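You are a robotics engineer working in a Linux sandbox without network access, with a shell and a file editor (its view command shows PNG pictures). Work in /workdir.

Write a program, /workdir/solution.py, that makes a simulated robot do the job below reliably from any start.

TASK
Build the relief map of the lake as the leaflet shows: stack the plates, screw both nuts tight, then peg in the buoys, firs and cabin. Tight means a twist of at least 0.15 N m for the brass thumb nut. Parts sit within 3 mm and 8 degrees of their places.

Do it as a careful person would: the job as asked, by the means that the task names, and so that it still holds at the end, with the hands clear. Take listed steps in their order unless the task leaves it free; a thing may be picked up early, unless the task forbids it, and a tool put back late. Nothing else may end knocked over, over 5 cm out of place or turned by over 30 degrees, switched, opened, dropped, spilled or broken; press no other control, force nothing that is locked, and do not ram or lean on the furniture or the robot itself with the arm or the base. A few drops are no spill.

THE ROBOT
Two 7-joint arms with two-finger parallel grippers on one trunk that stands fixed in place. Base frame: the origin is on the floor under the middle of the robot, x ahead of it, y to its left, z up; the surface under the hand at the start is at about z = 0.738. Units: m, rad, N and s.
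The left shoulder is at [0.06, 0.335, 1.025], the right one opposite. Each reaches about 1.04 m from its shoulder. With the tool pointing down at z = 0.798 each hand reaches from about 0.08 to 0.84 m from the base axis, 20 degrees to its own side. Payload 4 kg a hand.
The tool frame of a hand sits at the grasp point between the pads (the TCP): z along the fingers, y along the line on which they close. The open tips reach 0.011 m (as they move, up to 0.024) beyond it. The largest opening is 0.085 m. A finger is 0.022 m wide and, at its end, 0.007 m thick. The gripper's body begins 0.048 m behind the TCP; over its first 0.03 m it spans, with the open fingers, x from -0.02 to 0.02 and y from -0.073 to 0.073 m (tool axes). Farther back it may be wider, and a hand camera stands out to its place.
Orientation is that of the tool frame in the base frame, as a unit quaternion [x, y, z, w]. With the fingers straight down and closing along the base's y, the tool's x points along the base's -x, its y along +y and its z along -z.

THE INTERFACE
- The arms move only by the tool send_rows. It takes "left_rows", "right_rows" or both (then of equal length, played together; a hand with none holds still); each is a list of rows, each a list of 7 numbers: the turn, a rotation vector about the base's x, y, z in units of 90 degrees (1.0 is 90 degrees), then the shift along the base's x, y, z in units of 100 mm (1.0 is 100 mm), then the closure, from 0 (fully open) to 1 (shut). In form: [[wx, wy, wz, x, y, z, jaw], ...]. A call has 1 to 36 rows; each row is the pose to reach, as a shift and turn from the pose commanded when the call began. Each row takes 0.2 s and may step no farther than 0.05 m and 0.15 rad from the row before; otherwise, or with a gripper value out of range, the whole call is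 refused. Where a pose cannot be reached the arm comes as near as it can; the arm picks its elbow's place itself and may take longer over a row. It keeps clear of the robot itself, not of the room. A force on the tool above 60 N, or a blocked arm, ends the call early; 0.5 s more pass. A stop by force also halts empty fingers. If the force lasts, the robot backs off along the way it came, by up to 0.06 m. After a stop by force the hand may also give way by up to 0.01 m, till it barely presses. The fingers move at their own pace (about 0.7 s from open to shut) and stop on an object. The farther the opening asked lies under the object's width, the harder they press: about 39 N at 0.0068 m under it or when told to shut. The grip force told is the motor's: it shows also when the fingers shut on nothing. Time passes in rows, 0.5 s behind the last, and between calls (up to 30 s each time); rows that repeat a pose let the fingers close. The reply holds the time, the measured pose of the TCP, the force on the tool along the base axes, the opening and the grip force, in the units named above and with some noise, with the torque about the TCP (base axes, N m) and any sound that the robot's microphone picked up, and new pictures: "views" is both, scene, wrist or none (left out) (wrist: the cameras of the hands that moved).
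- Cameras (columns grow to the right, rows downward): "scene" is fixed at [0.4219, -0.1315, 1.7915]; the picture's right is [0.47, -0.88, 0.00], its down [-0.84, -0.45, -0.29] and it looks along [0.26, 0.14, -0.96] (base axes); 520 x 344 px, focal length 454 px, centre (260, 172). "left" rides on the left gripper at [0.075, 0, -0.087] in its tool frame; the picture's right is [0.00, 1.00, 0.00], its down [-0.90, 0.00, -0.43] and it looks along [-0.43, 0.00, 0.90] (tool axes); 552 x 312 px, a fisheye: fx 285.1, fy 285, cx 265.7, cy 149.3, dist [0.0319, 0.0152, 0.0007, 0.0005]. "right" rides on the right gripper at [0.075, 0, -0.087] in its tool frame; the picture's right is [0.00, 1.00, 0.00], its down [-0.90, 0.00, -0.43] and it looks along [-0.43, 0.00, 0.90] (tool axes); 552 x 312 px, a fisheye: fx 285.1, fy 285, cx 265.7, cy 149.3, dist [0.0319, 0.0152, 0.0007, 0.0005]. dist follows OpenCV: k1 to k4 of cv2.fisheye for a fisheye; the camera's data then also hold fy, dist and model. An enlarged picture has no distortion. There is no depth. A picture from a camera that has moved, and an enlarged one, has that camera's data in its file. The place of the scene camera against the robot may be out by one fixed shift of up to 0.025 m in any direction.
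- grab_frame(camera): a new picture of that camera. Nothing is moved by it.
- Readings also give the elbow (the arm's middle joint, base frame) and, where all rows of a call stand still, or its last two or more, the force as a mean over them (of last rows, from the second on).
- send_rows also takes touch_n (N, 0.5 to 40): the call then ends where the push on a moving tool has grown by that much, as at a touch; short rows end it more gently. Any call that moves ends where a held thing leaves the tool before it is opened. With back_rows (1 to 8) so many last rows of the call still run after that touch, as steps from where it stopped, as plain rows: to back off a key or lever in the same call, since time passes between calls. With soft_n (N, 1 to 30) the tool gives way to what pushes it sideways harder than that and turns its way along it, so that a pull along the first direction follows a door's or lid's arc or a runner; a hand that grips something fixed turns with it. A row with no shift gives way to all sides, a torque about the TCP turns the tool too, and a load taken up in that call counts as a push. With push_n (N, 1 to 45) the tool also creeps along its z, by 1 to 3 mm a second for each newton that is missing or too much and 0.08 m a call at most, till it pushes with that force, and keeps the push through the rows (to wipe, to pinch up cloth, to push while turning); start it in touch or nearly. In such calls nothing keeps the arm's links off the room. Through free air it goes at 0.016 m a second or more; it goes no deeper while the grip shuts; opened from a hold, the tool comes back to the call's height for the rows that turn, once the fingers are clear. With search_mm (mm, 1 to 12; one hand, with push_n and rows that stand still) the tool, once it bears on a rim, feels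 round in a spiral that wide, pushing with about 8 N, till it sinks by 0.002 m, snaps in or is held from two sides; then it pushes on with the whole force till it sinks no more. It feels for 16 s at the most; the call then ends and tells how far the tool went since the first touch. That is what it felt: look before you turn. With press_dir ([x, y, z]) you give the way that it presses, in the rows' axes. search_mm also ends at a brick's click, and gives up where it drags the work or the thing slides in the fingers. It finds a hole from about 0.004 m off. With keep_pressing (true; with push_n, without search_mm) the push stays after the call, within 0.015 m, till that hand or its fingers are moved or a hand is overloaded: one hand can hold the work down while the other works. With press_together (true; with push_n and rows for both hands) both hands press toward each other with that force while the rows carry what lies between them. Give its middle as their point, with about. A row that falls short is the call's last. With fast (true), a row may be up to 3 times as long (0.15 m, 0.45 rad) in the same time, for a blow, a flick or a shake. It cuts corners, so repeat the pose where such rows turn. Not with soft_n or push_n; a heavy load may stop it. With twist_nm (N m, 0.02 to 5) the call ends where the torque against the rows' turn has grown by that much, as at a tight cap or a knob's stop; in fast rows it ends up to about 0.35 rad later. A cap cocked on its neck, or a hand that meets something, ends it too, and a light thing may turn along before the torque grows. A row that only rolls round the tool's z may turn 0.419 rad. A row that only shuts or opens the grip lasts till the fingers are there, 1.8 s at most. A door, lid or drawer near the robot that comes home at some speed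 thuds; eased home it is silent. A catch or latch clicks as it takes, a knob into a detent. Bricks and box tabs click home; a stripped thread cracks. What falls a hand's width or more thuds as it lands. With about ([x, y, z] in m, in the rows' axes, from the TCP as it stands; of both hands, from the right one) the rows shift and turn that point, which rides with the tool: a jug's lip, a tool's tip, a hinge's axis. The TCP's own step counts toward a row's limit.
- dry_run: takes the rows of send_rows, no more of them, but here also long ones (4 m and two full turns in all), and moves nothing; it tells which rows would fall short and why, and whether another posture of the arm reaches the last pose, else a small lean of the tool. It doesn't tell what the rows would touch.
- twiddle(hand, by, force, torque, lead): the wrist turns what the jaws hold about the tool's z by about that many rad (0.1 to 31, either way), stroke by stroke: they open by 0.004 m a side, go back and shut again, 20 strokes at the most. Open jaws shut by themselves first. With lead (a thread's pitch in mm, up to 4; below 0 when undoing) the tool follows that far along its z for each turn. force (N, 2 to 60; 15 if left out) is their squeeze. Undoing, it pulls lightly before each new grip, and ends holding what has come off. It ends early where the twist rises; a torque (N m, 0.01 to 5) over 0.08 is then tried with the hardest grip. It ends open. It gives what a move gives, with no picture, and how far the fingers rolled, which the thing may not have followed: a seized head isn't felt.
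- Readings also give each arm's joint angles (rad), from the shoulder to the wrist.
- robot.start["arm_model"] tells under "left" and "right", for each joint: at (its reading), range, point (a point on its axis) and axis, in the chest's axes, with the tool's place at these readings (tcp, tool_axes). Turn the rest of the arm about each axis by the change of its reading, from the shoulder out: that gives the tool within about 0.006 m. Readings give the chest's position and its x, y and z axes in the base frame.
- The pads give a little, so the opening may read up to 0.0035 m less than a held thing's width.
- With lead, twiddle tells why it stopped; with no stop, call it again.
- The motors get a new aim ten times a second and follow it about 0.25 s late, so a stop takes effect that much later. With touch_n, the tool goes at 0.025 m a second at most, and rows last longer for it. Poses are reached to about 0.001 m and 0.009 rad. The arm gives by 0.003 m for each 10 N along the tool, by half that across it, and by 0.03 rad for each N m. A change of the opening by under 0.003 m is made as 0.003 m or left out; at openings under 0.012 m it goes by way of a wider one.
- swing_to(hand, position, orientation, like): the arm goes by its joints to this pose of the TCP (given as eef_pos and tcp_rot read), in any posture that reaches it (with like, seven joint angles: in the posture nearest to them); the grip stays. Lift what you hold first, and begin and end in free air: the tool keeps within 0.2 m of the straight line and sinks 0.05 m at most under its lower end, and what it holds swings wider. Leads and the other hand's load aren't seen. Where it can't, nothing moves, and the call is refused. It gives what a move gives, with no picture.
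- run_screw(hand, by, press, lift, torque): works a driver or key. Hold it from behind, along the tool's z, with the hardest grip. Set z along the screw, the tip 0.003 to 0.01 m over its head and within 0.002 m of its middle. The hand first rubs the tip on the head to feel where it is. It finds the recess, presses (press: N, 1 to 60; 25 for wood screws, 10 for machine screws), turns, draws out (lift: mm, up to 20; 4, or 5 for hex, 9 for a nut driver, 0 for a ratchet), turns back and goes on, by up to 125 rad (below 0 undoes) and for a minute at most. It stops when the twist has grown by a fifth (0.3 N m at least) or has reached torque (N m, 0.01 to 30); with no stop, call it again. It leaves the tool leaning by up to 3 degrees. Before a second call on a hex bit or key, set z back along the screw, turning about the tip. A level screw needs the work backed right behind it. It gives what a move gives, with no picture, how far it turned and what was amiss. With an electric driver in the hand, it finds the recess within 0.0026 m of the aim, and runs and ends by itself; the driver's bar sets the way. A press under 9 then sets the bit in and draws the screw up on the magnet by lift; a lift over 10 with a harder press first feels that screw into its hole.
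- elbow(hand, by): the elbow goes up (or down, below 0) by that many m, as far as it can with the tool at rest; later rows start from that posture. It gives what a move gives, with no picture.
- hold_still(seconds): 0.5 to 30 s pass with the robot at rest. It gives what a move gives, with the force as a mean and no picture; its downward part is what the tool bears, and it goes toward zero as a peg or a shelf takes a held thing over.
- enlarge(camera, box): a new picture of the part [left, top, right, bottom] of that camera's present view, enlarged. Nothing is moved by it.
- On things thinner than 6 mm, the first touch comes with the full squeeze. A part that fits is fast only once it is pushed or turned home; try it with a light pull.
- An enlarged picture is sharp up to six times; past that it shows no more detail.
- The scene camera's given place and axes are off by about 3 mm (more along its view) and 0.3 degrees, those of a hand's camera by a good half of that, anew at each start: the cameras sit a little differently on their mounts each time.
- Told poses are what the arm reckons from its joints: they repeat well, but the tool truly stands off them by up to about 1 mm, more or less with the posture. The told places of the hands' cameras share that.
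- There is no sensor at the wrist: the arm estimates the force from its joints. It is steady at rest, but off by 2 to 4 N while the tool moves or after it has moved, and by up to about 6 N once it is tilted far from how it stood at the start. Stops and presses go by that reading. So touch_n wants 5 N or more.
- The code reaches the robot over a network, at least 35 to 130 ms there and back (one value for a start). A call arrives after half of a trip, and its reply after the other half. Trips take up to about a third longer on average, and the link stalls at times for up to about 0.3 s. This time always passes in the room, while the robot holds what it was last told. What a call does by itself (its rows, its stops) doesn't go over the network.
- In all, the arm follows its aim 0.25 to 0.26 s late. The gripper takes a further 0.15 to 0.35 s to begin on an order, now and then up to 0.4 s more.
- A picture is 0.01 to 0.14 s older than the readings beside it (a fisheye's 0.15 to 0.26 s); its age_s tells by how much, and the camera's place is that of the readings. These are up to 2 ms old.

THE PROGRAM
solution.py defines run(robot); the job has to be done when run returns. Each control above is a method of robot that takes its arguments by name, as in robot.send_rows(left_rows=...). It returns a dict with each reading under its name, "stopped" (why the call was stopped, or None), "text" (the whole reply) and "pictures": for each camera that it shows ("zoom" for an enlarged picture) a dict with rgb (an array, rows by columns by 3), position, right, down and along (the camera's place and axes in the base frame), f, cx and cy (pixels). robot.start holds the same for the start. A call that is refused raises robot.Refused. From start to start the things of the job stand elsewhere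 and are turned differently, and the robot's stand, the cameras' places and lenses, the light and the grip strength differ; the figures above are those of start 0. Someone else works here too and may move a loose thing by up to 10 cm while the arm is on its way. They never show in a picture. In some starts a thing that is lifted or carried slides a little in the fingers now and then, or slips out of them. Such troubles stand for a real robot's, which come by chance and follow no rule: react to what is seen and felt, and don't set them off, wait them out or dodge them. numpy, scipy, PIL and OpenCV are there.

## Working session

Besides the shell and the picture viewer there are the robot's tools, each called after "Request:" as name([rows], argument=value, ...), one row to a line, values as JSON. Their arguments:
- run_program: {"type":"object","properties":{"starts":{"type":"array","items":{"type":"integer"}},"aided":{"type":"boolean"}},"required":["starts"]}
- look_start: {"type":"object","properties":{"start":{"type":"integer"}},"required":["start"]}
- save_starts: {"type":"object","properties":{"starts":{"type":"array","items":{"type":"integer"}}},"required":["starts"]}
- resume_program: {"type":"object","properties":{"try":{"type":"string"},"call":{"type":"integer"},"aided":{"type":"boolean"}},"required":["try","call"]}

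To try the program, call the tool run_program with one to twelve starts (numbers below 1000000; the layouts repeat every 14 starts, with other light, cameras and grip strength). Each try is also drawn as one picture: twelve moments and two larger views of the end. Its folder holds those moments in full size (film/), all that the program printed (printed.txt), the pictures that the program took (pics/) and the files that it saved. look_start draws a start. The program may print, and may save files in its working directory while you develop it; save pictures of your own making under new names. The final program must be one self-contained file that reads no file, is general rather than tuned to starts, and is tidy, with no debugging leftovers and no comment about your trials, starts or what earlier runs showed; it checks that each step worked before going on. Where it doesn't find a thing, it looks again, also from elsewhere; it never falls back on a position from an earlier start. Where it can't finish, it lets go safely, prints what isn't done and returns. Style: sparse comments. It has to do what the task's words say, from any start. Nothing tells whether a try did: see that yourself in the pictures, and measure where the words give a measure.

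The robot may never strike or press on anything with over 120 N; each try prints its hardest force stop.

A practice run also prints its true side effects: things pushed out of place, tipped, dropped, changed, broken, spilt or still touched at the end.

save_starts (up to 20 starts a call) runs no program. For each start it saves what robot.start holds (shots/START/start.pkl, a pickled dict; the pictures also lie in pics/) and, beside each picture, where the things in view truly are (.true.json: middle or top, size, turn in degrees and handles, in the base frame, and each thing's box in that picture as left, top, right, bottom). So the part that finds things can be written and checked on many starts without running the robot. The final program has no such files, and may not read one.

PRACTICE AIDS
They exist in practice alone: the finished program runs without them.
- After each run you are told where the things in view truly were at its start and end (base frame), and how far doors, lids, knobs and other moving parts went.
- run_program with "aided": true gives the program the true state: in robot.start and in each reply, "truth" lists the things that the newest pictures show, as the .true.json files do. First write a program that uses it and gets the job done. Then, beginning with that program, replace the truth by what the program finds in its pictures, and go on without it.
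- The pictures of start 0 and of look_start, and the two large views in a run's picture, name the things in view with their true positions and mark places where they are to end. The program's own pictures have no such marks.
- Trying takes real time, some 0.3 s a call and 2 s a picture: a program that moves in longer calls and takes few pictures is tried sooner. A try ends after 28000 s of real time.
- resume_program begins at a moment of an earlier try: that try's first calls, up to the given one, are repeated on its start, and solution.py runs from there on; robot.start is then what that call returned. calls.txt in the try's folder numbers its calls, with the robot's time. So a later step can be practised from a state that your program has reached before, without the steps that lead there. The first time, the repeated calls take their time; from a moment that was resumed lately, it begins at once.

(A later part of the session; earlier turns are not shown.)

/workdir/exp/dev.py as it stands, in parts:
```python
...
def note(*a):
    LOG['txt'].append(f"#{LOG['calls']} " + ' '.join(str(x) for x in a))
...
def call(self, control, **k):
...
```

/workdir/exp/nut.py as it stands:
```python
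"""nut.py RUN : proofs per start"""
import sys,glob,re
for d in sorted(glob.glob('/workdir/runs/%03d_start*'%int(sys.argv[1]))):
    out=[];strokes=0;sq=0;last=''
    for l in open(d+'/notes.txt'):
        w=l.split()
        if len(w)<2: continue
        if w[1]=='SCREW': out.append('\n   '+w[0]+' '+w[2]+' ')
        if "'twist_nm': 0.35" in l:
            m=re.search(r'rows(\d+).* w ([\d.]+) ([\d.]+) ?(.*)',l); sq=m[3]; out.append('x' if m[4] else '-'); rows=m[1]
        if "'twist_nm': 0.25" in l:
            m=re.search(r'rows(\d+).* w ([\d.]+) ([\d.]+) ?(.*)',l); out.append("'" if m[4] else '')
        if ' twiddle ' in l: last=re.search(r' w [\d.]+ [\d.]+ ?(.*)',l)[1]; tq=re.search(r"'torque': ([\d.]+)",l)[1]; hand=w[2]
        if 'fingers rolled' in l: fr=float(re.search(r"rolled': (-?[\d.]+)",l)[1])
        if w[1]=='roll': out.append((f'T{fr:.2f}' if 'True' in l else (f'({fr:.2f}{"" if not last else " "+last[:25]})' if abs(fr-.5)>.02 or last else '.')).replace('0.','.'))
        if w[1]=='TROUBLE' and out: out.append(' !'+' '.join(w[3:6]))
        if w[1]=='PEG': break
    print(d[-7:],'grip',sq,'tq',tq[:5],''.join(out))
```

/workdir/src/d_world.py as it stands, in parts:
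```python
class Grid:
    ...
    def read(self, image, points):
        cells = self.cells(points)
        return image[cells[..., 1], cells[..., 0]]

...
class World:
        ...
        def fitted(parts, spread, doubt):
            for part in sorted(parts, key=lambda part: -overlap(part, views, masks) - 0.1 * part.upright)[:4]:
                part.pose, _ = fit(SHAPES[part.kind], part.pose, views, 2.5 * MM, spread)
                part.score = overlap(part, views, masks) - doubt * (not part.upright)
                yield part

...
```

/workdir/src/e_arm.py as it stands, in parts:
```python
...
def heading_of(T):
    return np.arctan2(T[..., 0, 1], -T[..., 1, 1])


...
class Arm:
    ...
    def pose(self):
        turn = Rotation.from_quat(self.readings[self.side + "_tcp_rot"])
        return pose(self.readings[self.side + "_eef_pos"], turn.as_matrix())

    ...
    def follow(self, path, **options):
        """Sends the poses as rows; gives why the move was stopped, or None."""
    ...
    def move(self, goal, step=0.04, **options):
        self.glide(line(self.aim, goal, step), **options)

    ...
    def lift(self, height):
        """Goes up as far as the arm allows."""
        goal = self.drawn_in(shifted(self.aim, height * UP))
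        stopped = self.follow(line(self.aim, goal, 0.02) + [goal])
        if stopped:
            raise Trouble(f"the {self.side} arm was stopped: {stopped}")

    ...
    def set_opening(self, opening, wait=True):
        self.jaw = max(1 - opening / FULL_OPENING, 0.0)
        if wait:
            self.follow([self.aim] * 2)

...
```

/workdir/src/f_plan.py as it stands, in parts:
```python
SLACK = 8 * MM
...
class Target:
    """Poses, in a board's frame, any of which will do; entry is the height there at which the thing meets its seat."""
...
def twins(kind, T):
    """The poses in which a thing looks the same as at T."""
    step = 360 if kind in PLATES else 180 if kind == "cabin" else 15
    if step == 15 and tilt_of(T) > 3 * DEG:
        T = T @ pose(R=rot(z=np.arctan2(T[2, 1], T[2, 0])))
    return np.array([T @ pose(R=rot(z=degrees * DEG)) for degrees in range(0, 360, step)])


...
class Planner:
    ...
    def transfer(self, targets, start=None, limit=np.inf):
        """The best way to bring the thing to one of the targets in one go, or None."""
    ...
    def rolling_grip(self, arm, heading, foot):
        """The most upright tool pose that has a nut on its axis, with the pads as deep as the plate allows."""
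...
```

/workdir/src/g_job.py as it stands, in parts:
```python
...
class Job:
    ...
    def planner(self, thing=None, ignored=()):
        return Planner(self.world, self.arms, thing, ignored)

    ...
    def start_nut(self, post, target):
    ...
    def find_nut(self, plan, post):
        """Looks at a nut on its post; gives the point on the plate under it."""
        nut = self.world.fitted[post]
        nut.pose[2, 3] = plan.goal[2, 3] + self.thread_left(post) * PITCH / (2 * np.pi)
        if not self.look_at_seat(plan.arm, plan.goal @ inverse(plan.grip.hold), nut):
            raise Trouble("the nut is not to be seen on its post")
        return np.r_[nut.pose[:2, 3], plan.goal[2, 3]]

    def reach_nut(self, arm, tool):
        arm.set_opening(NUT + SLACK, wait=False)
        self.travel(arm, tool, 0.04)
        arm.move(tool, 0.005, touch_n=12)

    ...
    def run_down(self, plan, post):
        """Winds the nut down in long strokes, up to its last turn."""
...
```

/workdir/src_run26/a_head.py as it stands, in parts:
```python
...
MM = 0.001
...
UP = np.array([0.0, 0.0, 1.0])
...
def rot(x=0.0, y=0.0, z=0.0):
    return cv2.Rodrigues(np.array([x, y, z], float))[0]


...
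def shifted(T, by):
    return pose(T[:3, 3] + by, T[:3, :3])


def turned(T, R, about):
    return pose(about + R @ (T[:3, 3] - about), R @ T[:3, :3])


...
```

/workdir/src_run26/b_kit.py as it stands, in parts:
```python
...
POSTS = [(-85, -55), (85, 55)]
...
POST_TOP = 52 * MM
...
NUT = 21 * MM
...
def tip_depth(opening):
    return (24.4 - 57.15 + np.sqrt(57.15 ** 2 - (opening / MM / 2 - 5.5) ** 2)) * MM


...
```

```bash
cd /workdir && cat src/e_arm.py src/b_kit.py
```

```text
UPPER_ARM, FOREARM, HAND_LENGTH = 0.4208, 0.3143, 0.3095


def heading_of(T):
    return np.arctan2(T[..., 0, 1], -T[..., 1, 1])


def wrist_of(T):
    return T[..., :3, 3] - HAND_LENGTH * T[..., :3, 2]


def eased(steps):
    """Shares of a way that is so many full steps long, with a soft start and end."""
    rising = np.arange(1, int(steps) + 5)
    pace = np.minimum(np.minimum(rising, rising[::-1]), 4)
    return np.cumsum(pace) / pace.sum()


def line(start, goal, step=0.04):
    shift, turn = apart(start, goal)
    return [between(start, goal, share) for share in eased(max(shift / step, turn / 0.13))]


class Arm:
    def __init__(self, robot, side, readings):
        self.robot, self.side, self.readings = robot, side, readings
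        self.sign = 1 if side == "left" else -1
        self.shoulder = np.array([0.06, 0.335 * self.sign, 1.025])
        self.lens = robot.start["pictures"][side]
        self.told_mount = self.mount = inverse(self.pose) @ camera_pose(self.lens)
        self.balance = np.zeros(3)
        self.aim, self.jaw = self.pose, 0.0
        self.load = None
        self.whim = 0.0

    @property
    def pose(self):
        turn = Rotation.from_quat(self.readings[self.side + "_tcp_rot"])
        return pose(self.readings[self.side + "_eef_pos"], turn.as_matrix())

    @property
    def opening(self):
        return self.readings[self.side + "_gripper_width"]

    @property
    def squeeze(self):
        return self.readings[self.side + "_grasp_force"]

    @property
    def joints(self):
        return np.array(self.readings[self.side + "_joint angles"])

    def call(self, control, **arguments):
        try:
            reply = getattr(self.robot, control)(**arguments)
        except self.robot.Refused as refusal:
            raise Trouble(f"{control} was refused: {refusal}") from refusal
        self.readings.update(reply)
        return reply

    def postures(self, poses):
        """Joint angles, with the elbow up, for an array of tool poses."""
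        x, y, z = (wrist_of(poses) - self.shoulder).T
        span = np.sqrt(x * x + y * y + z * z)
        swing = np.arctan2(y, x)
        bend = np.arccos(np.clip((span ** 2 - UPPER_ARM ** 2 - FOREARM ** 2) / (2 * UPPER_ARM * FOREARM), -1, 1))
        dip = np.arccos(z / span) - np.arctan2(FOREARM * np.sin(bend), UPPER_ARM + FOREARM * np.cos(bend))
        ahead, left, up = poses[:, :3, :3].transpose(1, 2, 0)
        out, side = np.cos(swing) * ahead + np.sin(swing) * left, np.cos(swing) * left - np.sin(swing) * ahead
        pitch = dip + bend
        under, along = np.cos(pitch) * out - np.sin(pitch) * up, np.sin(pitch) * out + np.cos(pitch) * up
        way = np.where(under[2] < 0, -1, 1)
        twist = np.arctan2(way * side[2], way * under[2])
        roll = np.arctan2(-way * along[1], way * along[0])
        flex = way * np.arccos(np.clip(along[2], -1, 1))
        return np.c_[-self.sign * swing, dip, 0 * dip, bend, self.sign * twist, flex, self.sign * roll]

    def strain(self, poses):
        """How awkward each tool pose is; infinite where it is out of reach. A whim favours some other heading."""
        swing, _, _, bend, twist, flex, roll = self.postures(poses).T
        within = ((bend > 0.36) & (bend < 2.42) & (abs(flex) < 1.93) & (abs(roll) < 2.7) & (abs(swing) < 1.1)
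                  & (self.sign * wrist_of(poses)[:, 1] > -0.2) & (self.sign * poses[:, 1, 3] > -0.22))
        straight_wrist = np.maximum(0.35 - abs(flex), 0) * (1 + 2 * abs(twist))
        rolled = 0.08 * roll ** 2 + self.whim * (1 + np.cos(2 * roll + 40 * self.whim))
        return np.where(within, 2 * np.maximum(0.75 - bend, 0) + rolled + straight_wrist, np.inf)

    def drawn_in(self, T):
        """The pose, moved towards the shoulder as far as it lies beyond the arm's length."""
        way = wrist_of(T) - self.shoulder
        return shifted(T, way * [1, 1, 0] * min(np.sqrt(0.725 ** 2 - way[2] ** 2) / np.hypot(*way[:2]) - 1, 0))

    def follow(self, path, **options):
        """Sends the poses as rows; gives why the move was stopped, or None."""
        while path:
            rows = []
            for T in path[:36]:
                turn = rotvec(T[:3, :3] @ self.aim[:3, :3].T)
                rows.append([*turn / (np.pi / 2), *(T[:3, 3] - self.aim[:3, 3]) * 10, self.jaw])
                if np.linalg.norm(turn) > 2.9:
                    break
            stopped = self.call("send_rows", **{self.side + "_rows": np.array(rows).tolist()}, **options)["stopped"]
            if stopped:
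                self.aim = self.pose
                return stopped
            self.aim, path = path[len(rows) - 1], path[len(rows):]
        return None

    def glide(self, path, **options):
        """A move through free air, which has to end at its last pose."""
        stopped = self.follow(path + path[-1:] * 3, **options)
        if stopped or not close_to(self.pose, self.aim, 3 * MM, 1.5 * DEG):
            raise Trouble(f"the {self.side} hand did not arrive: {stopped or 'out of reach'}")
        # The readings scatter round the commanded pose.
        self.aim = between(self.aim, self.pose, 0.2)

    def move(self, goal, step=0.04, **options):
        self.glide(line(self.aim, goal, step), **options)

    def press(self, goal, step, force):
        """A slow move that may end at a touch; gives how far above the goal it ended."""
        self.follow(line(self.aim, goal, step) + [goal], touch_n=force)
        return self.pose[2, 3] - goal[2, 3]

    def lift(self, height):
        """Goes up as far as the arm allows."""
        goal = self.drawn_in(shifted(self.aim, height * UP))
        stopped = self.follow(line(self.aim, goal, 0.02) + [goal])
        if stopped:
            raise Trouble(f"the {self.side} arm was stopped: {stopped}")

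    def roll(self, angle, torque):
        """Rolls what is between the open fingers clockwise; tells whether it withstood the torque."""
        stopped = self.call("twiddle", hand=self.side, by=angle, force=60, torque=torque)["stopped"]
        self.aim = self.pose
        return "torque asked" in (stopped or "")

    def swing(self, goal):
        stopped = self.call("swing_to", hand=self.side, position=goal[:3, 3].tolist(),
                            orientation=Rotation.from_matrix(goal[:3, :3]).as_quat().tolist(),
                            like=self.postures(goal[None])[0].tolist())["stopped"]
        self.aim = self.pose
        if stopped:
            raise Trouble(f"the {self.side} arm was stopped: {stopped}")

    def set_opening(self, opening, wait=True):
        self.jaw = max(1 - opening / FULL_OPENING, 0.0)
        if wait:
            self.follow([self.aim] * 2)

    def route(self, goal):
        """Poses that lead over to the goal, turning the way that the wrist allows."""
        ends = np.array([self.aim, goal])
        points = np.c_[wrist_of(ends)[:, :2], ends[:, 2, 3]]
        swings = np.arctan2(points[:, 1] - self.shoulder[1], points[:, 0] - self.shoulder[0])
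        headings = swings + wrap(heading_of(ends) - swings)
        leans = [rot(z=-heading) @ T[:3, :3] for heading, T in zip(headings, ends)]
        lean, turn, shift = rotvec(leans[1] @ leans[0].T), headings[1] - headings[0], points[1] - points[0]
        angle = np.hypot(np.linalg.norm(lean), turn)
        sweep = HAND_LENGTH * (np.linalg.norm(lean) + abs(turn) * np.linalg.norm(ends[:, :2, 2], axis=1).max())
        path = []
        for share in eased(max((np.linalg.norm(shift) + sweep) / 0.04, angle / 0.12)):
            R = rot(z=headings[0] + share * turn) @ rot(*lean * share) @ leans[0]
            path.append(pose(points[0] + share * shift + HAND_LENGTH * R[:, 2] * [1, 1, 0], R))
        return path

    def picture(self, left, right, row):
        """An enlarged square picture; its sides and middle row are given as tangents."""
        lens = self.lens
        matrix = np.array([[lens["f"], 0, lens["cx"]], [0, lens["fy"], lens["cy"]], [0, 0, 1]])
        ends = cv2.fisheye.distortPoints(np.array([[[left, row], [right, row]]]), matrix, np.array(lens["dist"]))[0]
        height, width = lens["rgb"].shape[:2]
        middle = np.clip(ends[:, 1].mean(), 5, height - 5)
        frame = [np.clip(ends[0, 0], 0, width - 40), middle - 4, np.clip(ends[1, 0], 40, width), middle + 4]
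        return self.call("enlarge", camera=self.side, box=[float(edge) for edge in frame])["pictures"]["zoom"]

    def view(self, picture):
        tool = camera_pose(picture) @ inverse(self.told_mount)
        hand = [apply(tool, box(*sides) * MM) for sides in finger_boxes(self.opening) + BODY_BOXES[:1]]
        return View(picture, tool, self.mount, self.balance, hand)

    def look(self, point, radius):
        x, y, depth = apply(inverse(self.pose @ self.mount), point)
        depth = max(depth, 0.08)
        left, right = np.clip([(x - radius) / depth, (x + radius) / depth], -1, 1)
        return self.view(self.picture(left, right, np.clip(y / depth, -0.6, 0.6)))

    def calibrate(self):
        """Takes the white balance from the table, and the camera's true place from the open fingers."""
        picture = self.picture(-0.65, 0.65, 0.3)
        self.balance = white_balance(self.view(picture))
        tool = camera_pose(picture) @ inverse(self.told_mount)
        shape = Shape([(points, DARK + ("patch",)) for points in pads(FULL_OPENING)])
        hand = [apply(tool, box(*sides) * MM) for sides in finger_boxes(FULL_OPENING)[2:] + BODY_BOXES[:1]]
        fits = []
        for depth in (-6 * MM, 0, 6 * MM):
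            mount = self.told_mount @ pose(depth * UP)
            for reach in (5 * MM, 4 * MM, 1.5 * MM):
                seen, quality = fit(shape, tool, [View(picture, tool, mount, self.balance, hand)], reach,
                                    [4 * MM] * 3 + [0.05 * DEG] * 3)
                mount = inverse(seen) @ tool @ mount
            fits.append((quality, mount))
        quality, self.mount = max(fits, key=lambda result: result[0])
        return quality
class Shape:
    """What shows of a part, given in mm: convex solids, and flat outlines with their colour inside or outside."""

    def __init__(self, solids=(), lines=(), mirrors_below=-1):
        self.mirrors_below = mirrors_below * MM
        self.solids = [(points * MM, colours) for points, colours in solids]
        self.lines = [(points * MM, colours, sign) for points, colours, sign in lines]
        self.points = np.vstack([item[0] for item in self.solids + self.lines])
        self.centre = (self.points.min(0) + self.points.max(0)) / 2
        self.radius = np.linalg.norm(self.points - self.centre, axis=1).max()


def lathe(*profile):
    return np.vstack([at_height(circle(24) * radius, z) for radius, z in profile])


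# The kit, in mm, with x along a board's length and z up from a part's foot.
PLATES = ("purple", "blue", "teal", "green")
BUOYS = ("white", "red", "yellow")
PEGS = BUOYS + ("fir",)
DARK = ("brown", "grey", "walnut")
SHORE_RADII = {
    "purple": [21.2, 20.9, 19.9, 18.6, 17.6, 16.6, 15.8, 15.2, 14.7, 14.3, 14.1, 13.9, 13.9, 14.0, 14.4, 14.9,
               15.7, 16.5, 17.7, 19.0, 20.1, 20.8, 20.9, 20.2, 19.3, 18.5, 18.2, 17.7, 17.2, 16.7, 16.0, 15.6,
               15.2, 15.0, 14.9, 14.9, 15.0, 15.2, 15.4, 15.7, 16.1, 16.4, 16.8, 17.2, 17.7, 18.5, 19.5, 20.6],
    "blue": [37.2, 37.6, 36.2, 33.9, 31.7, 30.0, 28.8, 27.8, 27.1, 26.6, 26.3, 26.2, 26.5, 26.9, 27.8, 29.0,
             30.9, 33.3, 36.3, 39.9, 43.4, 45.7, 45.5, 42.9, 39.8, 37.9, 36.8, 35.2, 33.2, 31.2, 29.5, 28.2,
             27.1, 26.4, 25.9, 25.6, 25.6, 25.6, 25.8, 26.1, 26.5, 27.0, 27.5, 28.1, 28.9, 30.2, 32.2, 34.9],
    "teal": [54.3, 55.1, 52.9, 49.5, 46.1, 43.6, 41.7, 40.4, 39.5, 38.9, 38.5, 38.4, 38.8, 39.6, 40.9, 42.8,
             45.7, 49.5, 54.4, 60.1, 65.9, 69.8, 69.3, 64.6, 59.2, 56.4, 54.9, 52.5, 49.6, 46.8, 44.2, 42.3,
             40.7, 39.6, 38.8, 38.4, 38.3, 38.3, 38.6, 38.9, 39.3, 39.8, 40.4, 41.0, 41.9, 43.7, 46.7, 50.8],
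    "green": [69.7, 71.9, 70.6, 67.1, 63.5, 60.4, 58.3, 56.9, 56.1, 55.6, 55.5, 55.7, 56.3, 57.5, 59.4, 62.2,
              66.2, 71.5, 78.1, 85.4, 91.6, 94.4, 91.6, 84.3, 77.7, 74.6, 72.5, 69.7, 66.1, 62.6, 59.5, 57.1,
              55.2, 53.9, 52.9, 52.3, 52.0, 51.9, 52.1, 52.3, 52.5, 52.9, 53.1, 53.5, 54.6, 56.5, 60.1, 65.0],
}
LAKE = np.array([10, -6])
SHORES = {name: circle(48) * np.array(radii)[:, None] + LAKE for name, radii in SHORE_RADII.items()}
POSTS = [(-85, -55), (85, 55)]
# The leaflet's places: part, plate, hole.
PLACES = [
    ("white", "purple", (-15.4, 8.8)),
    ("red", "blue", (-38.45, -6.0)),
    ("yellow", "blue", (54.55, -6.0)),
    ("white", "teal", (54.0, -26.5)),
    ("red", "teal", (33.55, 34.6)),
    ("yellow", "teal", (-35.95, 40.0)),
    ("fir", "green", (53, 60)),
    ("fir", "green", (-88, 57)),
    ("fir", "green", (-90, -24)),
    ("cabin", "green", (82, -55)),
]
RACK_SLOT = (-42, 21)
RACK_HOLES = [(x, y) for x in (-84, -42, 0, 42, 84) for y in (-21, 21) if (x, y) != RACK_SLOT]
HALF_SIZE = {**{name: (100, 70) for name in PLATES}, "base": (100, 70), "rack": (104, 41)}
THICKNESS = {**{name: 8 * MM for name in PLATES}, "base": 12 * MM, "rack": 14 * MM}
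POST_TOP = 52 * MM
PIN = 7 * MM
NUT = 21 * MM
PITCH = 1 * MM
THREAD = 5.6 * MM
TIGHT = 0.152
COUNTS = {"white": 2, "red": 2, "yellow": 2, "fir": 3, "cabin": 1, "nut": 2}


def plate_shape(name):
    lines = [(rectangle(100, 70), 1), (SHORES[name], -1)] + [(circle(24) * 3.62 + post, -1) for post in POSTS]
    for part, plate, place in PLACES:
        if plate == name:
            edge = rectangle(5.4, 3.4) if part == "cabin" else circle(24) * (5.25 if part in BUOYS else 2.83)
            lines.append((edge + place, -1))
    return Shape(lines=[(at_height(points, 8), (name,), sign) for points, sign in lines])


def buoy_shape(name):
    colours = ("white", "grey") if name == "white" else (name,)
    return Shape([(lathe((5.97, 7), (5.97, 20), (3, 26)), colours),
                  (lathe((3, 26), (3.97, 31), (2, 34)), colours)])


def plate_bulk(name):
    rays = circle(48)
    edge = LAKE + rays * np.min((np.array([100, 70]) - np.sign(rays) * LAKE) / (abs(rays) + 1e-9), 1, keepdims=True)
    for corner in rectangle(100, 70):
        edge[np.argmin(np.linalg.norm(edge - corner, axis=1))] = corner
    wedges = [np.r_[SHORES[name][[i - 1, i]], edge[[i - 1, i]]] for i in range(48)]
    return [np.r_[at_height(wedge, 0), at_height(wedge, 8)] * MM for wedge in wedges]


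SHAPES = {
    **{name: plate_shape(name) for name in PLATES},
    **{name: buoy_shape(name) for name in BUOYS},
    "fir": Shape([(lathe((7.96, 7), (7.96, 15), (6, 18)), ("fir",)),
                  (lathe((7, 18), (4, 26)), ("fir",)), (lathe((5, 26), (0.3, 38)), ("fir",))]),
    "cabin": Shape([(np.r_[box((-11.9, 11.9), (-8.8, 8.8), [20]), box((-11.9, 11.9), [0], [27])], ("red",)),
                    (box((-11, 11), (-8, 8), (7, 20)), DARK)]),
    "nut": Shape([(lathe((10.7, 0.5), (10.7, 8.5), (10.45, 12.5)), ("brass", "knurl"))], mirrors_below=7.5),
    "base": Shape([(box((-99.9, 99.9), (-69.9, 69.9), (0.3, 11.7)), DARK)],
                  [(at_height(rectangle(30, 24) + LAKE, 12), ("patch", "purple"), 1)]),
    "posts": Shape([(lathe((2.9, 45), (2.9, 50.7), (1.9, 51.7)) + [*post, 0], ("brass", "knurl")) for post in POSTS]),
    "rack": Shape(lines=[(at_height(circle(24) * 3 + hole, 14), ("wood",), -1) for hole in RACK_HOLES]
                  + [(at_height(rectangle(5.65, 3.65) + RACK_SLOT, 14), ("wood",), -1)]),
    "leaflet": Shape(lines=[(np.array([[-210, 0, 0], [210, 0, 0], [210, 148, 257], [-210, 148, 257]]),
                             ("white", "grey"), 1)]),
}
# The room that a thing takes, as convex solids.
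BULK = {
    **{name: plate_bulk(name) for name in PLATES},
    **{name: [points for points, _ in SHAPES[name].solids] + [lathe((1.7, 0), (2.5, 0.8), (2.5, 7)) * MM]
       for name in PEGS},
    "cabin": [points for points, _ in SHAPES["cabin"].solids] + [box((-5, 5), (-3, 3), (0, 7)) * MM],
    "nut": [SHAPES["nut"].points, lathe((7, 0), (7, 14)) * MM],
    "base": [box((-100, 100), (-70, 70), (0, 12)) * MM] + [(lathe((3, 12), (3, 52)) + [*post, 0]) * MM for post in POSTS],
    "rack": [box((-104, 104), (-41, 41), (0, 14)) * MM],
    "leaflet": [box((-212, 212), (z * 0.577, 290), (z, z + 10)) * MM for z in range(0, 260, 10)],
}
# How a part can come to rest: turns about its x and y, in degrees.
RESTS = {**{name: [(0, 0), (0, 90)] for name in BUOYS}, "fir": [(0, 0), (0, 90), (0, 105)],
         "cabin": [(0, 0), (86, 0), (0, 86), (144, 0)], "nut": [(0, 0), (0, 90)]}
# Where a part may be gripped: between which heights, and its widths by its turn in the hand.
GRIP_BANDS = {**{name: (7, 20, {0: 12}) for name in BUOYS}, "fir": (7, 15, {0: 16}),
              "cabin": (7, 20, {0: 16, 90: 22}), "nut": (0.5, 12.5, {0: 21})}


# The hand, in the tool frame.
FULL_OPENING = 85.3 * MM


def tip_depth(opening):
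    return (24.4 - 57.15 + np.sqrt(57.15 ** 2 - (opening / MM / 2 - 5.5) ** 2)) * MM


def pads(opening):
    gap, tip = opening / MM / 2, tip_depth(opening) / MM
    corner = circle(24)[:7] * 5 + [6, tip - 5]
    profile = np.r_[corner, corner * [-1, 1], [[11, tip - 38], [-11, tip - 38]]]
    return [np.array([[x, side * y, z] for x, z in profile for y in (gap, gap + 6.5)]) for side in (1, -1)]


def finger_boxes(opening):
    gap, tip = opening / MM / 2, tip_depth(opening) / MM
    return [(x, (side * (gap + inner), side * (gap + outer)), (tip - back, tip - front))
            for x, inner, outer, back, front in (((-11, 11), 0, 7, 38, 0), ((-7.5, 7.5), 7, 13.5, 45, 6.5),
                                                 ((-14, 14), 0, 34, 60, 41)) for side in (1, -1)]


BODY_BOXES = [
    ((-20, 20), (-72, 72), (-85, -40)),
    ((-55, 38), (-38, 38), (-120, -81)),
    ((62, 96), (-15, 15), (-115, -83)),
    ((-38, 81), (-47, 47), (-162, -140)),
    ((-45, 45), (-45, 45), (-260, -162)),
    ((-50, 50), (-70, 70), (-360, -260)),
]
```

```bash
cd /workdir && grep " X " runs/028_start56/notes.txt | cut -c1-260
```

```text
#315 X lean [ 0.  0. -1.]
#322 X {'name': 'brass thumb nut', 'centre': [0.683, 0.102, 0.795], 'size': [0.021, 0.021, 0.014], 'yaw': -147.0, 'tilt': 0, 'foot_top_z': [0.788, 0.802]}
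#338 X stroke -147.0/0.12 -153.0/-0.03 -159.0/-0.01 -164.0/0.0 -170.0/0.02 -175.0/-0.04 178.0/0.02 173.0/0.01 open 0.02 [173.0, -89.0]
#359 X stroke 167.0/-0.07 161.0/-0.07 156.0/-0.08 150.0/-0.02 144.0/-0.06 139.0/0.02 133.0/-0.08 127.0/0.02 open 0.02 [127.0, -89.0]
#380 X stroke 121.0/0.11 116.0/-0.03 110.0/-0.16 104.0/-0.15 98.0/-0.09 93.0/-0.12 87.0/-0.17 81.0/-0.07 open -0.06 [81.0, -89.0]
#401 X stroke 76.0/0.03 70.0/-0.03 64.0/0.02 58.0/-0.04 53.0/-0.02 47.0/-0.05 41.0/0.01 35.0/0.09 open 0.05 [35.0, -89.0]
#422 X stroke 30.0/-0.06 24.0/-0.03 18.0/-0.08 13.0/0.12 7.0/0.02 3.0/0.09 1.0/0.09 1.0/0.05 open -0.03 [1.0, -89.0]
#443 X stroke 1.0/0.14 1.0/0.07 1.0/0.11 1.0/0.1 1.0/0.14 1.0/0.07 1.0/0.17 1.0/0.14 open -0.02 [1.0, -89.0]
#450 X decay shut -0.05 [0.02, -0.08, 0.0, -0.03] -0.07
#456 X decay open -0.05 [-0.09, -0.09, -0.09, -0.09] -0.09
#463 X decay shut 0.02 [0.12, -0.02, -0.03, -0.04] 0.02
#469 X decay open -0.01 [-0.1, -0.1, -0.09, -0.1] -0.1
#476 X decay shut -0.04 [0.14, 0.15, 0.03, -0.02] 0.02
#482 X decay open -0.03 [0.01, 0.01, 0.01, 0.01] 0.01
#489 X decay shut -0.04 [0.15, 0.02, 0.09, 0.12] 0.05
#495 X decay open 0.05 [0.03, 0.02, 0.02, 0.02] 0.01
#502 X decay shut -0.13 [-0.03, -0.09, -0.01, 0.01] -0.05
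#508 X decay open -0.09 [-0.12, -0.13, -0.13, -0.13] -0.13
#515 X decay shut -0.08 [0.02, -0.09, 0.01, -0.05] -0.07
#521 X decay open -0.14 [-0.11, -0.11, -0.11, -0.11] -0.11
#528 X decay shut 0.04 [-0.05, -0.03, 0.01, -0.16] -0.07
#534 X decay open -0.13 [-0.03, -0.03, -0.03, -0.03] -0.03
#541 X decay shut -0.09 [0.14, 0.05, -0.03, -0.03] 0.05
#547 X decay open -0.08 [-0.03, -0.03, -0.03, -0.04] -0.04
#548 X [1.0, -89.0]
#555 X push -0.8 5.7:2.3 5.7:5.0 5.7:7.7 5.7:9.0 open 5.7:-0.8
#562 X push -0.8 5.7:1.1 5.7:4.2 5.7:6.8 5.7:9.5 open 5.6:-0.8
#569 X push -1.1 6.1:2.1 6.1:4.5 6.1:7.3 6.1:8.6 open 6.1:-1.1
#576 X push 0.0 6.0:3.0 6.0:5.8 6.0:8.4 6.0:9.8 open 5.9:-0.1
#583 X push 0.0 5.7:1.9 5.7:4.8 5.7:7.5 5.7:10.2 open 5.6:-0.1
#590 X push -1.0 5.8:2.4 5.8:4.8 5.8:7.6 5.8:8.8 open 5.7:-0.9
#591 X [1.0, -89.0]
#609 X slow 0.06/23.5/20.8 0.10/23.5/20.8 0.14/24.4/20.8 0.11/23.4/20.8 [0.0, -89.0]
#627 X quick 0.16/23.8/20.8 0.16/24.1/20.8 0.14/23.7/20.8 0.13/24.1/20.8 [0.0, -89.0]
#645 X flick 0.18/23.6/20.8 0.11/23.7/20.8 -0.01/23.7/20.8 0.12/23.9/20.8 [-3.0, -89.0]
#663 X wedge3 0.06/23.5/20.8 0.02/23.3/20.8 0.05/23.5/20.8 0.05/24.3/20.8 [-3.0, -89.0]
#681 X wedge6 0.03/23.3/20.8 0.00/24.0/20.8 0.04/23.9/20.8 0.07/23.3/20.8 [-3.0, -89.0]
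#730 X twist 0.1 shut TTTTTTTT open .......T [-2.0, -89.0]
#779 X twist 0.15 shut ...T..TT open ......T. [-3.0, -89.0]
#828 X twist 0.2 shut ....T... open ........ [-3.0, -89.0]
#877 X twist 0.25 shut ........ open ........ [-3.0, -89.0]
#926 X twist 0.3 shut ........ open ........ [-3.0, -89.0]
```

```bash
cd /workdir && python3 exp/nut.py 26 | cut -c1-150; cat build.py; cat > exp/r9.py <<'EOF'
def go(job):
    w=job.world; post=POSTS[0]
    target = Target(w.boards["base"], twins("nut", pose(np.r_[post, 44] * MM)), entry=POST_TOP, turning=True)
    job.start_nut(post,target)
    plan = job.planner(w.fitted[post]).transfer([target]); job.run_down(plan,post)
    a, foot = plan.arm, job.find_nut(plan, post)
    tool = job.planner(w.fitted[post]).rolling_grip(a, heading_of(plan.goal @ inverse(plan.grip.hold)), foot)
    tip=(tool[2,3]-tip_depth(NUT)-foot[2])/MM
    note('X lean', tool[:3,2].round(2), 'tip above plate', tip)
    job.reach_nut(a, tool)
    at=lambda x,z=0: shifted(turned(tool,rot(z=x),foot),z*MM*UP)
    Tz=lambda: a.readings[a.side+'_ft_torque'][2]
    Fz=lambda: a.readings[a.side+'_wrist_force'][2]
    def truth():
        t=a.call('grab_frame',camera=a.side)['truth']; t=t if isinstance(t,list) else sum(t.values(),[])
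        n=[x for x in t if 'nut' in x['name']]; n.sort(key=lambda x:np.linalg.norm(np.array(x['centre'])[:2]-foot[:2]))
        return [int(x['yaw']) for x in n[:1]+[x for x in t if 'green' in x['name']][:1]]
    def strokes(name,path,n=4,grip=0,until=False,**k):
        o=[]; last=None
        for _ in range(n):
            a.move(path[0],.005); a.set_opening(grip); a.follow(path[1:],**k); t=Tz(); g=a.squeeze; a.set_opening(NUT+SLACK); y=truth(); o.append(f'{t-Tz():.2f}/{g}/{y}')
            if until and y[0]==last: break
            last=y[0]
        a.move(tool,.005); note('X',name,*o)
    cw=[at(.3-.05*i) for i in range(13)]
    strokes('light',cw,16,NUT-1.7*MM,True)
    strokes('medium',cw,2,NUT-4*MM)
    strokes('hard',cw,3)
    for k in range(4):
        a.move(at(0,7),.005); a.set_opening(0); o=[f'{Fz()}']
        for z in range(2,-26,-2):
            a.follow([at(0,z+1),at(0,z)]); h=(a.pose-tool)[2,3]/MM; o.append(f'{h:.1f}:{Fz()}')
            if h<2: break
        g=a.squeeze; a.aim=a.pose; 
        a.follow([shifted(a.aim,(h-z)*MM*UP)]*2); a.aim=a.pose
        a.set_opening(NUT+SLACK); note('X push',g,*o,'open',f'{(a.pose-tool)[2,3]/MM:.1f}:{Fz()}'); a.aim=a.pose
    def reset():
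        strokes('undo',cw[::-1],1); strokes('redo',cw,3,0,True)
    for step in (.14,.25,.4):
        strokes(f'fast{step}',[at(step-step*i) for i in range(3)],4,fast=True); reset()
    strokes('roll.4',[at(.4-.4*i) for i in range(3)],4); reset()
    for push in (20,30,40):
        o=[]
        for _ in range(3):
            up=14.5-tip
            a.move(at(.2,up+3),.005); a.set_opening(16*MM); a.move(at(.2,up),.005)
            s=a.follow([at(.2,up)]*8+[at(.2-.05*i,up) for i in range(9)],push_n=push); t=Tz(); f=Fz(); h=(a.pose-tool)[2,3]/MM+tip; wd=a.opening/MM
            a.aim=a.pose; a.lift(.02); a.aim=a.pose; o.append(f'{t-Tz():.2f}/{f}/h{h:.1f}/w{wd:.1f}/{truth()}/{s}')
        note('X press',push,*o)
    a.lift(.05)
EOF
python3 build.py resume 26/56 9 exp/r9.py
```

```text
start51 grip 23.7 tq 0.152 
   #251 (-85,-55) ------x-----......T.04..T.04.T.04T.04.T.04.'T.02.T.04'T.04T.02
   #488 (85,55) ----x-x----x------.....T.04T.02.T.04T.04.T.04'T.04'...T.04.T.14'T.04T.04
start54 grip 26.9 tq 0.152 
   #260 (-85,-55) ---------xx--.....'.T.04..'T.10'.T.04'T.04'T.02
   #451 (85,55) --------x-x--xx-.....T.04.T.00T.04T.04
start55 grip 39.1 tq 0.214 
   #307 (-85,-55) ------------.....T.19'..'.'.T.04'T.00........T.02'...'. !nut is not
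   #594 (-85,-55) '..T.00T.04..'..'.T.02T.04'T.04
   #689 (85,55) - !right hand did--------------......T.30T.26'.'T.30'T.30'T.26
start56 grip 23.4 tq 0.152 
   #229 (-85,-55) ------------......T.30'T.30'.T.30....'....T.30...'T.28T.23. !nut is not
   #516 (-85,-55) ..T.30..T.28T.28T.28
   #583 (85,55) -------x-------x.....'..'.T.19T.19'T.35
start57 grip 29.7 tq 0.164 
   #204 (-85,-55) ------------.....T.28T.33T.28
   #368 (85,55) ------------x--.......T.30'T.19.....T.00T.02T.00
start59 grip 27.2 tq 0.152 
   #229 (-85,-55) ------------....T.30...T.02T.00'.T.00'...T.00T.00...T.00T.04... !nut is not
   #516 (-85,-55) T.00.T.00....T.00.T.02....T.02.'.T.00.T.02T.04.... !nut is not
   #724 (-85,-55) 'T.04'T.04T.02
   #756 (85,55) -x--x-x-x--------.......T.30T.04T.02
start60 grip 29.0 tq 0.159 
   #248 (-85,-55) ----------x-.....T.19'T.19T.02
   #393 (85,55) --------------......T.19T.19T.33
start61 grip 43.1 tq 0.239 
   #274 (-85,-55) ------------.'.'...T.28T.00'.T.02.T.02.'T.00'T.02T.00
   #469 (85,55) -x-----------x-........T.28'T.02'T.28
start62 grip 39.4 tq 0.216 
   #186 (-85,-55) - !left hand did-----------....T.19'T.28T.02
   #328 (85,55) --------------......T.19'T.04.'T.02.'T.02T.00'T.04
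start63 grip 38.5 tq 0.213 
   #226 (-85,-55) ----------x--...'.T.17.T.00'T.28'...'...'.'.T.00.T.00T.02...T.02'. !nut is not
   #518 (-85,-55) ...T.00'T.02.'.'.'.'T.00.'.'...T.00'.T.00T.00.T.00'...T.00 !nut is not
   #726 (-85,-55) T.02'T.02T.04
   #758 (85,55) --x---x----xx------xx-.'......T.02T.02T.04
"""python3 build.py final | dev [extra.py] | resume RUN/START STATE [extra.py defining go(job)]"""
import sys,os,pickle,base64
parts=[open(f'src/{n}').read() for n in sorted(os.listdir('src')) if n.endswith('.py')]
if sys.argv[1]!='final': parts.append(open('exp/dev.py').read())
if sys.argv[1]=='dev': parts+=[open(p).read() for p in sys.argv[2:]]
if sys.argv[1]=='resume':
    r,s=sys.argv[2].split('/'); c,blob=pickle.load(open('runs/%03d_start%s/log.pkl'%(int(r),s),'rb'))['states'][int(sys.argv[3])]
    print('try %03d_start%s'%(int(r),s),'call',c)
    parts.append(open(sys.argv[4]).read() if len(sys.argv)>4 else 'def go(job): job.run()')
    parts.append(f'''@logged
def run(robot):
    st=robot.hold_still(seconds=.5); st['pictures']={{h:robot.grab_frame(camera=h)['pictures'][h] for h in ('left','right')}}
    robot.start.update(st); LOG['calls']={c}+3
    job=Job(robot); restore(job,__import__('base64').b64decode({base64.b64encode(blob)!r})); go(job)''')
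open('solution.py','w').write('\n\n\n'.join(p.strip('\n') for p in parts)+'\n')
compile(open('solution.py').read(),'solution.py','exec')
try 026_start56 call 229
```

Request:
resume_program(try="026_start56", call=229, aided=true)

```text
start 56: the program ran to its end; ended at 1145 s after 390 calls; force stops 0; side effects: none; picture: runs/029_start56/film.png
truly, at the start (base frame, m): purple contour plate middle [0.766, 0.263, 0.746], turned -93.0 degrees; blue contour plate middle [0.593, -0.233, 0.746], turned -89.0 degrees; teal contour plate middle [0.529, 0.28, 0.746], turned -78.0 degrees; green contour plate middle [0.766, -0.238, 0.746], turned -91.0 degrees; red buoy peg middle [0.827, 0.2, 0.767], turned 18.0 degrees; red buoy peg middle [0.534, -0.228, 0.767], turned 159.0 degrees; yellow buoy peg middle [0.741, -0.25, 0.759], turned -12.0 degrees; yellow buoy peg middle [0.587, -0.306, 0.767], turned 55.0 degrees; white buoy peg middle [0.646, 0.104, 0.759], turned 138.0 degrees; white buoy peg middle [0.608, 0.026, 0.748], turned -106.0 degrees; little fir middle [0.57, 0.324, 0.769], turned -88.0 degrees; little fir middle [0.499, -0.107, 0.761], turned -160.0 degrees; little fir middle [0.674, -0.106, 0.761], turned -1.0 degrees; little cabin middle [0.459, -0.152, 0.755], turned 30.0 degrees; brass thumb nut middle [0.712, -0.397, 0.749], turned -166.0 degrees; brass thumb nut middle [0.642, -0.39, 0.749], turned 160.0 degrees
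truly, at the end (base frame, m): purple contour plate middle [0.739, 0.018, 0.76], turned -89.0 degrees; blue contour plate middle [0.739, 0.018, 0.768], turned -89.0 degrees; teal contour plate middle [0.739, 0.018, 0.776], turned -89.0 degrees; green contour plate middle [0.74, 0.018, 0.784], turned -89.0 degrees; red buoy peg middle [0.546, -0.057, 0.766], turned -12.0 degrees; red buoy peg middle [0.549, 0.116, 0.766], turned -171.0 degrees; yellow buoy peg middle [0.741, -0.25, 0.759], turned -12.0 degrees; yellow buoy peg middle [0.556, -0.016, 0.766], turned 85.0 degrees; white buoy peg middle [0.646, 0.104, 0.759], turned 138.0 degrees; white buoy peg middle [0.608, 0.026, 0.748], turned -106.0 degrees; little fir middle [0.567, 0.025, 0.768], turned -117.0 degrees; little fir middle [0.499, -0.107, 0.761], turned -160.0 degrees; little fir middle [0.674, -0.106, 0.761], turned -1.0 degrees; little cabin middle [0.459, -0.152, 0.755], turned 30.0 degrees; brass thumb nut middle [0.683, 0.102, 0.795], turned -5.0 degrees; brass thumb nut middle [0.642, -0.39, 0.749], turned 160.0 degrees

<run_path>.Trouble: the left arm was stopped: stopped in row 6 (left hand): the held thing left the tool; the commanded pose is now the measured one
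```

```bash
cd /workdir && grep " X " runs/029_start56/notes.txt | cut -c1-400; tail -3 runs/029_start56/printed.txt | cut -c1-300
```

```text
#315 X lean [ 0.  0. -1.] tip above plate 2.0000000000000018
#363 X light 0.01/17.9/[-179, -89] 0.01/18.4/[147, -89] 0.01/18.3/[113, -89] 0.02/23.7/[79, -89] -0.02/17.9/[45, -89] 0.05/17.9/[14, -89] 0.15/24.0/[0, -89] 0.18/23.6/[-1, -89] 0.14/24.0/[-1, -89]
#374 X medium 0.05/17.6/[-1, -89] 0.11/17.9/[-1, -89]
#390 X hard 0.12/23.8/[-2, -89] 0.17/23.5/[-2, -89] 0.13/23.3/[-2, -89]
#408 X push 14.4 4.8 11.0:10.0 10.9:12.8 10.9:15.4 10.9:18.1 10.9:20.7 10.9:23.4 10.9:26.1 10.9:28.7 10.9:30.8 10.8:33.5 10.8:36.2 10.8:38.7 10.8:41.3 10.8:44.1 open 10.8:-1.1
#426 X push 13.8 3.8 11.0:11.2 10.9:13.8 10.9:16.5 10.9:19.1 10.9:21.9 10.9:24.5 10.9:27.1 10.9:29.7 10.9:32.6 10.9:35.1 10.8:37.6 10.8:39.8 10.8:42.6 10.8:45.1 open 11.1:-0.4
#444 X push 13.8 5.1 11.0:11.7 10.9:14.3 10.9:17.0 10.9:19.7 10.9:22.4 10.9:25.0 10.9:27.6 10.9:30.5 10.9:33.2 10.8:35.6 10.9:38.3 10.9:40.5 10.9:43.1 10.9:45.9 open 10.9:-1.1
#462 X push 14.0 4.1 11.1:11.3 11.0:14.0 11.0:16.6 11.0:19.3 11.0:22.0 11.0:24.7 11.0:27.4 11.0:30.0 11.0:32.6 10.9:35.3 10.9:37.4 10.9:40.1 10.9:42.9 10.9:45.4 open 11.1:-0.4
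#483 X fast0.14 0.05/24.4/[-2, -89] -0.07/23.8/[-2, -89] 0.04/24.5/[-2, -89] 0.04/24.3/[-2, -89]
#489 X undo -0.05/23.7/[26, -89]
#500 X redo 0.16/24.0/[1, -89] 0.14/24.2/[1, -89]
#521 X fast0.25 0.17/23.7/[0, -89] 0.14/23.3/[0, -89] 0.11/23.3/[0, -89] 0.01/23.7/[0, -89]
#527 X undo -0.06/23.8/[27, -89]
#538 X redo 0.13/23.9/[0, -89] 0.21/23.5/[0, -89]
#559 X fast0.4 0.20/23.2/[-3, -89] 0.25/24.2/[-4, -89] 0.08/23.7/[-5, -89] 0.19/23.6/[-5, -89]
#565 X undo -0.08/23.6/[-5, -89]
#576 X redo 0.10/23.7/[-5, -89] 0.15/23.6/[-5, -89]
#597 X roll.4 0.10/24.0/[-5, -89] 0.08/23.6/[-5, -89] 0.17/23.5/[-5, -89] 0.05/24.0/[-6, -89]
#603 X undo 0.00/24.0/[-5, -89]
#614 X redo 0.08/24.9/[-5, -89] 0.11/23.8/[-5, -89]

<run_path>.Trouble: the left arm was stopped: stopped in row 6 (left hand): the held thing left the tool; the commanded pose is now the measured one
```

```bash
cd /workdir && python3 - <<'EOF'
s=open('exp/r9.py').read()
s=s[:s.index("    strokes('light'")]
s+='''    strokes('hard',cw,16,0,True)
    for k in range(3):
        a.move(at(0,4.5),.005); a.set_opening(0); o=[f'{Fz()}']
        for z in range(0,-26,-2):
            a.follow([at(0,z+1),at(0,z)]); h=(a.pose-tool)[2,3]/MM; o.append(f'{h:.1f}:{Fz()}')
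            if h<0: break
        g=a.squeeze
        a.follow([at(0,h)]*2)
        a.set_opening(NUT+SLACK); note('X push',g,*o,'open',f'{(a.pose-tool)[2,3]/MM:.1f}:{Fz()}')
    for k in range(7):
        strokes('undo',cw[::-1],1); o=[]
        a.move(at(.35))
        for i in range(9):
            x=.35-.07*i; a.set_opening(0); a.follow([at(x-.035),at(x-.07)]); t=Tz(); a.set_opening(NUT+SLACK); o.append(f'{truth()[0]}:{t-Tz():.2f}')
        note('X curve',*o)
    strokes('fast.3x3',[at(.45-.3*i) for i in range(4)],4,fast=True)
    strokes('fast.44x1',[at(.22-.44*i) for i in range(2)],4,fast=True)
    strokes('fast.44x2',[at(.44-.44*i) for i in range(3)],4,fast=True)
    strokes('fast.44x3',[at(.66-.44*i) for i in range(4)],6,fast=True)
    a.lift(.05)
'''
open('exp/r10.py','w').write(s)
EOF
python3 build.py resume 26/56 9 exp/r10.py
```

```text
try 026_start56 call 229
```

Request:
resume_program(try="026_start56", call=229, aided=true)

```text
start 56: the program ran to its end; ended at 1305 s after 571 calls; force stops 0; side effects: none; picture: runs/030_start56/film.png
truly, at the start (base frame, m): purple contour plate middle [0.766, 0.263, 0.746], turned -93.0 degrees; blue contour plate middle [0.593, -0.233, 0.746], turned -89.0 degrees; teal contour plate middle [0.529, 0.28, 0.746], turned -78.0 degrees; green contour plate middle [0.766, -0.238, 0.746], turned -91.0 degrees; red buoy peg middle [0.827, 0.2, 0.767], turned 18.0 degrees; red buoy peg middle [0.534, -0.228, 0.767], turned 159.0 degrees; yellow buoy peg middle [0.741, -0.25, 0.759], turned -12.0 degrees; yellow buoy peg middle [0.587, -0.306, 0.767], turned 55.0 degrees; white buoy peg middle [0.646, 0.104, 0.759], turned 138.0 degrees; white buoy peg middle [0.608, 0.026, 0.748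], turned -106.0 degrees; little fir middle [0.57, 0.324, 0.769], turned -88.0 degrees; little fir middle [0.499, -0.107, 0.761], turned -160.0 degrees; little fir middle [0.674, -0.106, 0.761], turned -1.0 degrees; little cabin middle [0.459, -0.152, 0.755], turned 30.0 degrees; brass thumb nut middle [0.712, -0.397, 0.749], turned -166.0 degrees; brass thumb nut middle [0.642, -0.39, 0.749], turned 160.0 degrees
truly, at the end (base frame, m): purple contour plate middle [0.739, 0.019, 0.76], turned -89.0 degrees; blue contour plate middle [0.739, 0.018, 0.768], turned -89.0 degrees; teal contour plate middle [0.739, 0.019, 0.776], turned -89.0 degrees; green contour plate middle [0.739, 0.018, 0.784], turned -89.0 degrees; red buoy peg middle [0.546, -0.057, 0.766], turned -12.0 degrees; red buoy peg middle [0.549, 0.116, 0.766], turned -171.0 degrees; yellow buoy peg middle [0.741, -0.25, 0.759], turned -12.0 degrees; yellow buoy peg middle [0.556, -0.016, 0.766], turned 85.0 degrees; white buoy peg middle [0.646, 0.104, 0.759], turned 138.0 degrees; white buoy peg middle [0.608, 0.026, 0.748], turned -106.0 degrees; little fir middle [0.567, 0.025, 0.768], turned -117.0 degrees; little fir middle [0.499, -0.107, 0.761], turned -160.0 degrees; little fir middle [0.674, -0.106, 0.761], turned -1.0 degrees; little cabin middle [0.459, -0.152, 0.755], turned 30.0 degrees; brass thumb nut middle [0.683, 0.103, 0.795], turned -3.0 degrees; brass thumb nut middle [0.642, -0.39, 0.749], turned 160.0 degrees
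```

```bash
cd /workdir && grep " X " runs/030_start56/notes.txt | cut -c1-400; tail -3 runs/030_start56/printed.txt | cut -c1-300
```

```text
#315 X lean [ 0.  0. -1.] tip above plate 2.0000000000000018
#363 X hard 0.03/23.4/[-176, -89] 0.00/23.8/[149, -89] -0.01/24.2/[116, -89] 0.01/23.7/[82, -89] -0.01/23.8/[48, -89] 0.11/24.0/[15, -89] 0.14/24.2/[2, -89] 0.19/23.3/[1, -89] 0.09/23.5/[1, -89]
#376 X push 23.6 -0.6 4.8:6.4 4.8:8.9 4.8:11.5 4.8:14.2 4.7:16.9 4.4:19.0 4.1:20.5 4.0:23.7 -3.0:15.6 open -2.7:0.4
#392 X push 23.7 -2.9 4.5:2.6 4.5:5.2 4.5:8.0 4.5:10.6 4.4:13.2 4.3:15.7 4.0:18.3 3.9:20.9 3.9:23.9 3.9:25.6 3.7:28.7 -2.9:24.8 open -2.7:-0.5
#404 X push 23.5 -1.5 4.1:4.2 4.0:6.8 4.0:9.4 4.0:12.1 4.0:14.8 4.0:17.5 3.9:20.0 -3.0:15.3 open -3.3:-0.3
#410 X undo -0.12/24.1/[23, -88]
#447 X curve 23:0.06 20:0.11 18:0.14 16:0.12 12:0.12 9:0.13 6:0.14 5:0.08 4:0.18
#453 X undo 0.01/24.0/[26, -89]
#490 X curve 24:0.06 21:0.06 18:0.11 16:0.11 12:0.11 9:0.15 6:0.12 5:0.13 3:0.10
#496 X undo -0.03/23.7/[27, -89]
#533 X curve 24:-0.04 21:0.14 18:0.06 16:0.06 12:0.05 9:0.13 7:0.14 5:0.14 4:0.19
#539 X undo -0.05/23.4/[27, -89]
#576 X curve 24:0.02 21:0.13 18:0.03 16:0.11 12:0.09 9:0.17 7:0.14 5:0.14 4:0.16
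#582 X undo 0.05/23.7/[26, -89]
#619 X curve 24:0.08 21:0.07 18:0.09 16:-0.09 12:0.11 9:0.15 7:0.13 5:0.17 4:0.12
#625 X undo -0.01/23.7/[27, -89]
#662 X curve 24:0.10 22:0.07 19:0.10 16:0.10 13:0.14 9:0.15 7:0.13 5:0.17 4:0.19
#668 X undo -0.06/24.0/[27, -89]
#705 X curve 24:0.03 22:0.09 18:0.08 16:0.05 12:0.14 9:0.10 7:0.13 5:0.20 4:0.17
#726 X fast.3x3 0.08/23.6/[0, -89] 0.03/24.0/[0, -89] 0.08/23.8/[0, -89] 0.07/23.6/[-1, -89]
#747 X fast.44x1 0.09/24.1/[-1, -89] 0.13/23.9/[-1, -89] 0.11/23.8/[-1, -89] 0.07/23.5/[-1, -89]
#768 X fast.44x2 0.13/24.4/[-1, -89] 0.14/24.1/[-1, -89] 0.09/23.8/[-2, -89] -0.03/23.6/[-2, -89]
#799 X fast.44x3 0.02/23.8/[-2, -89] 0.10/23.5/[-2, -89] 0.09/23.1/[-2, -89] 0.05/24.0/[-2, -89] 0.11/23.4/[-3, -89] 0.05/22.9/[-3, -89]
```

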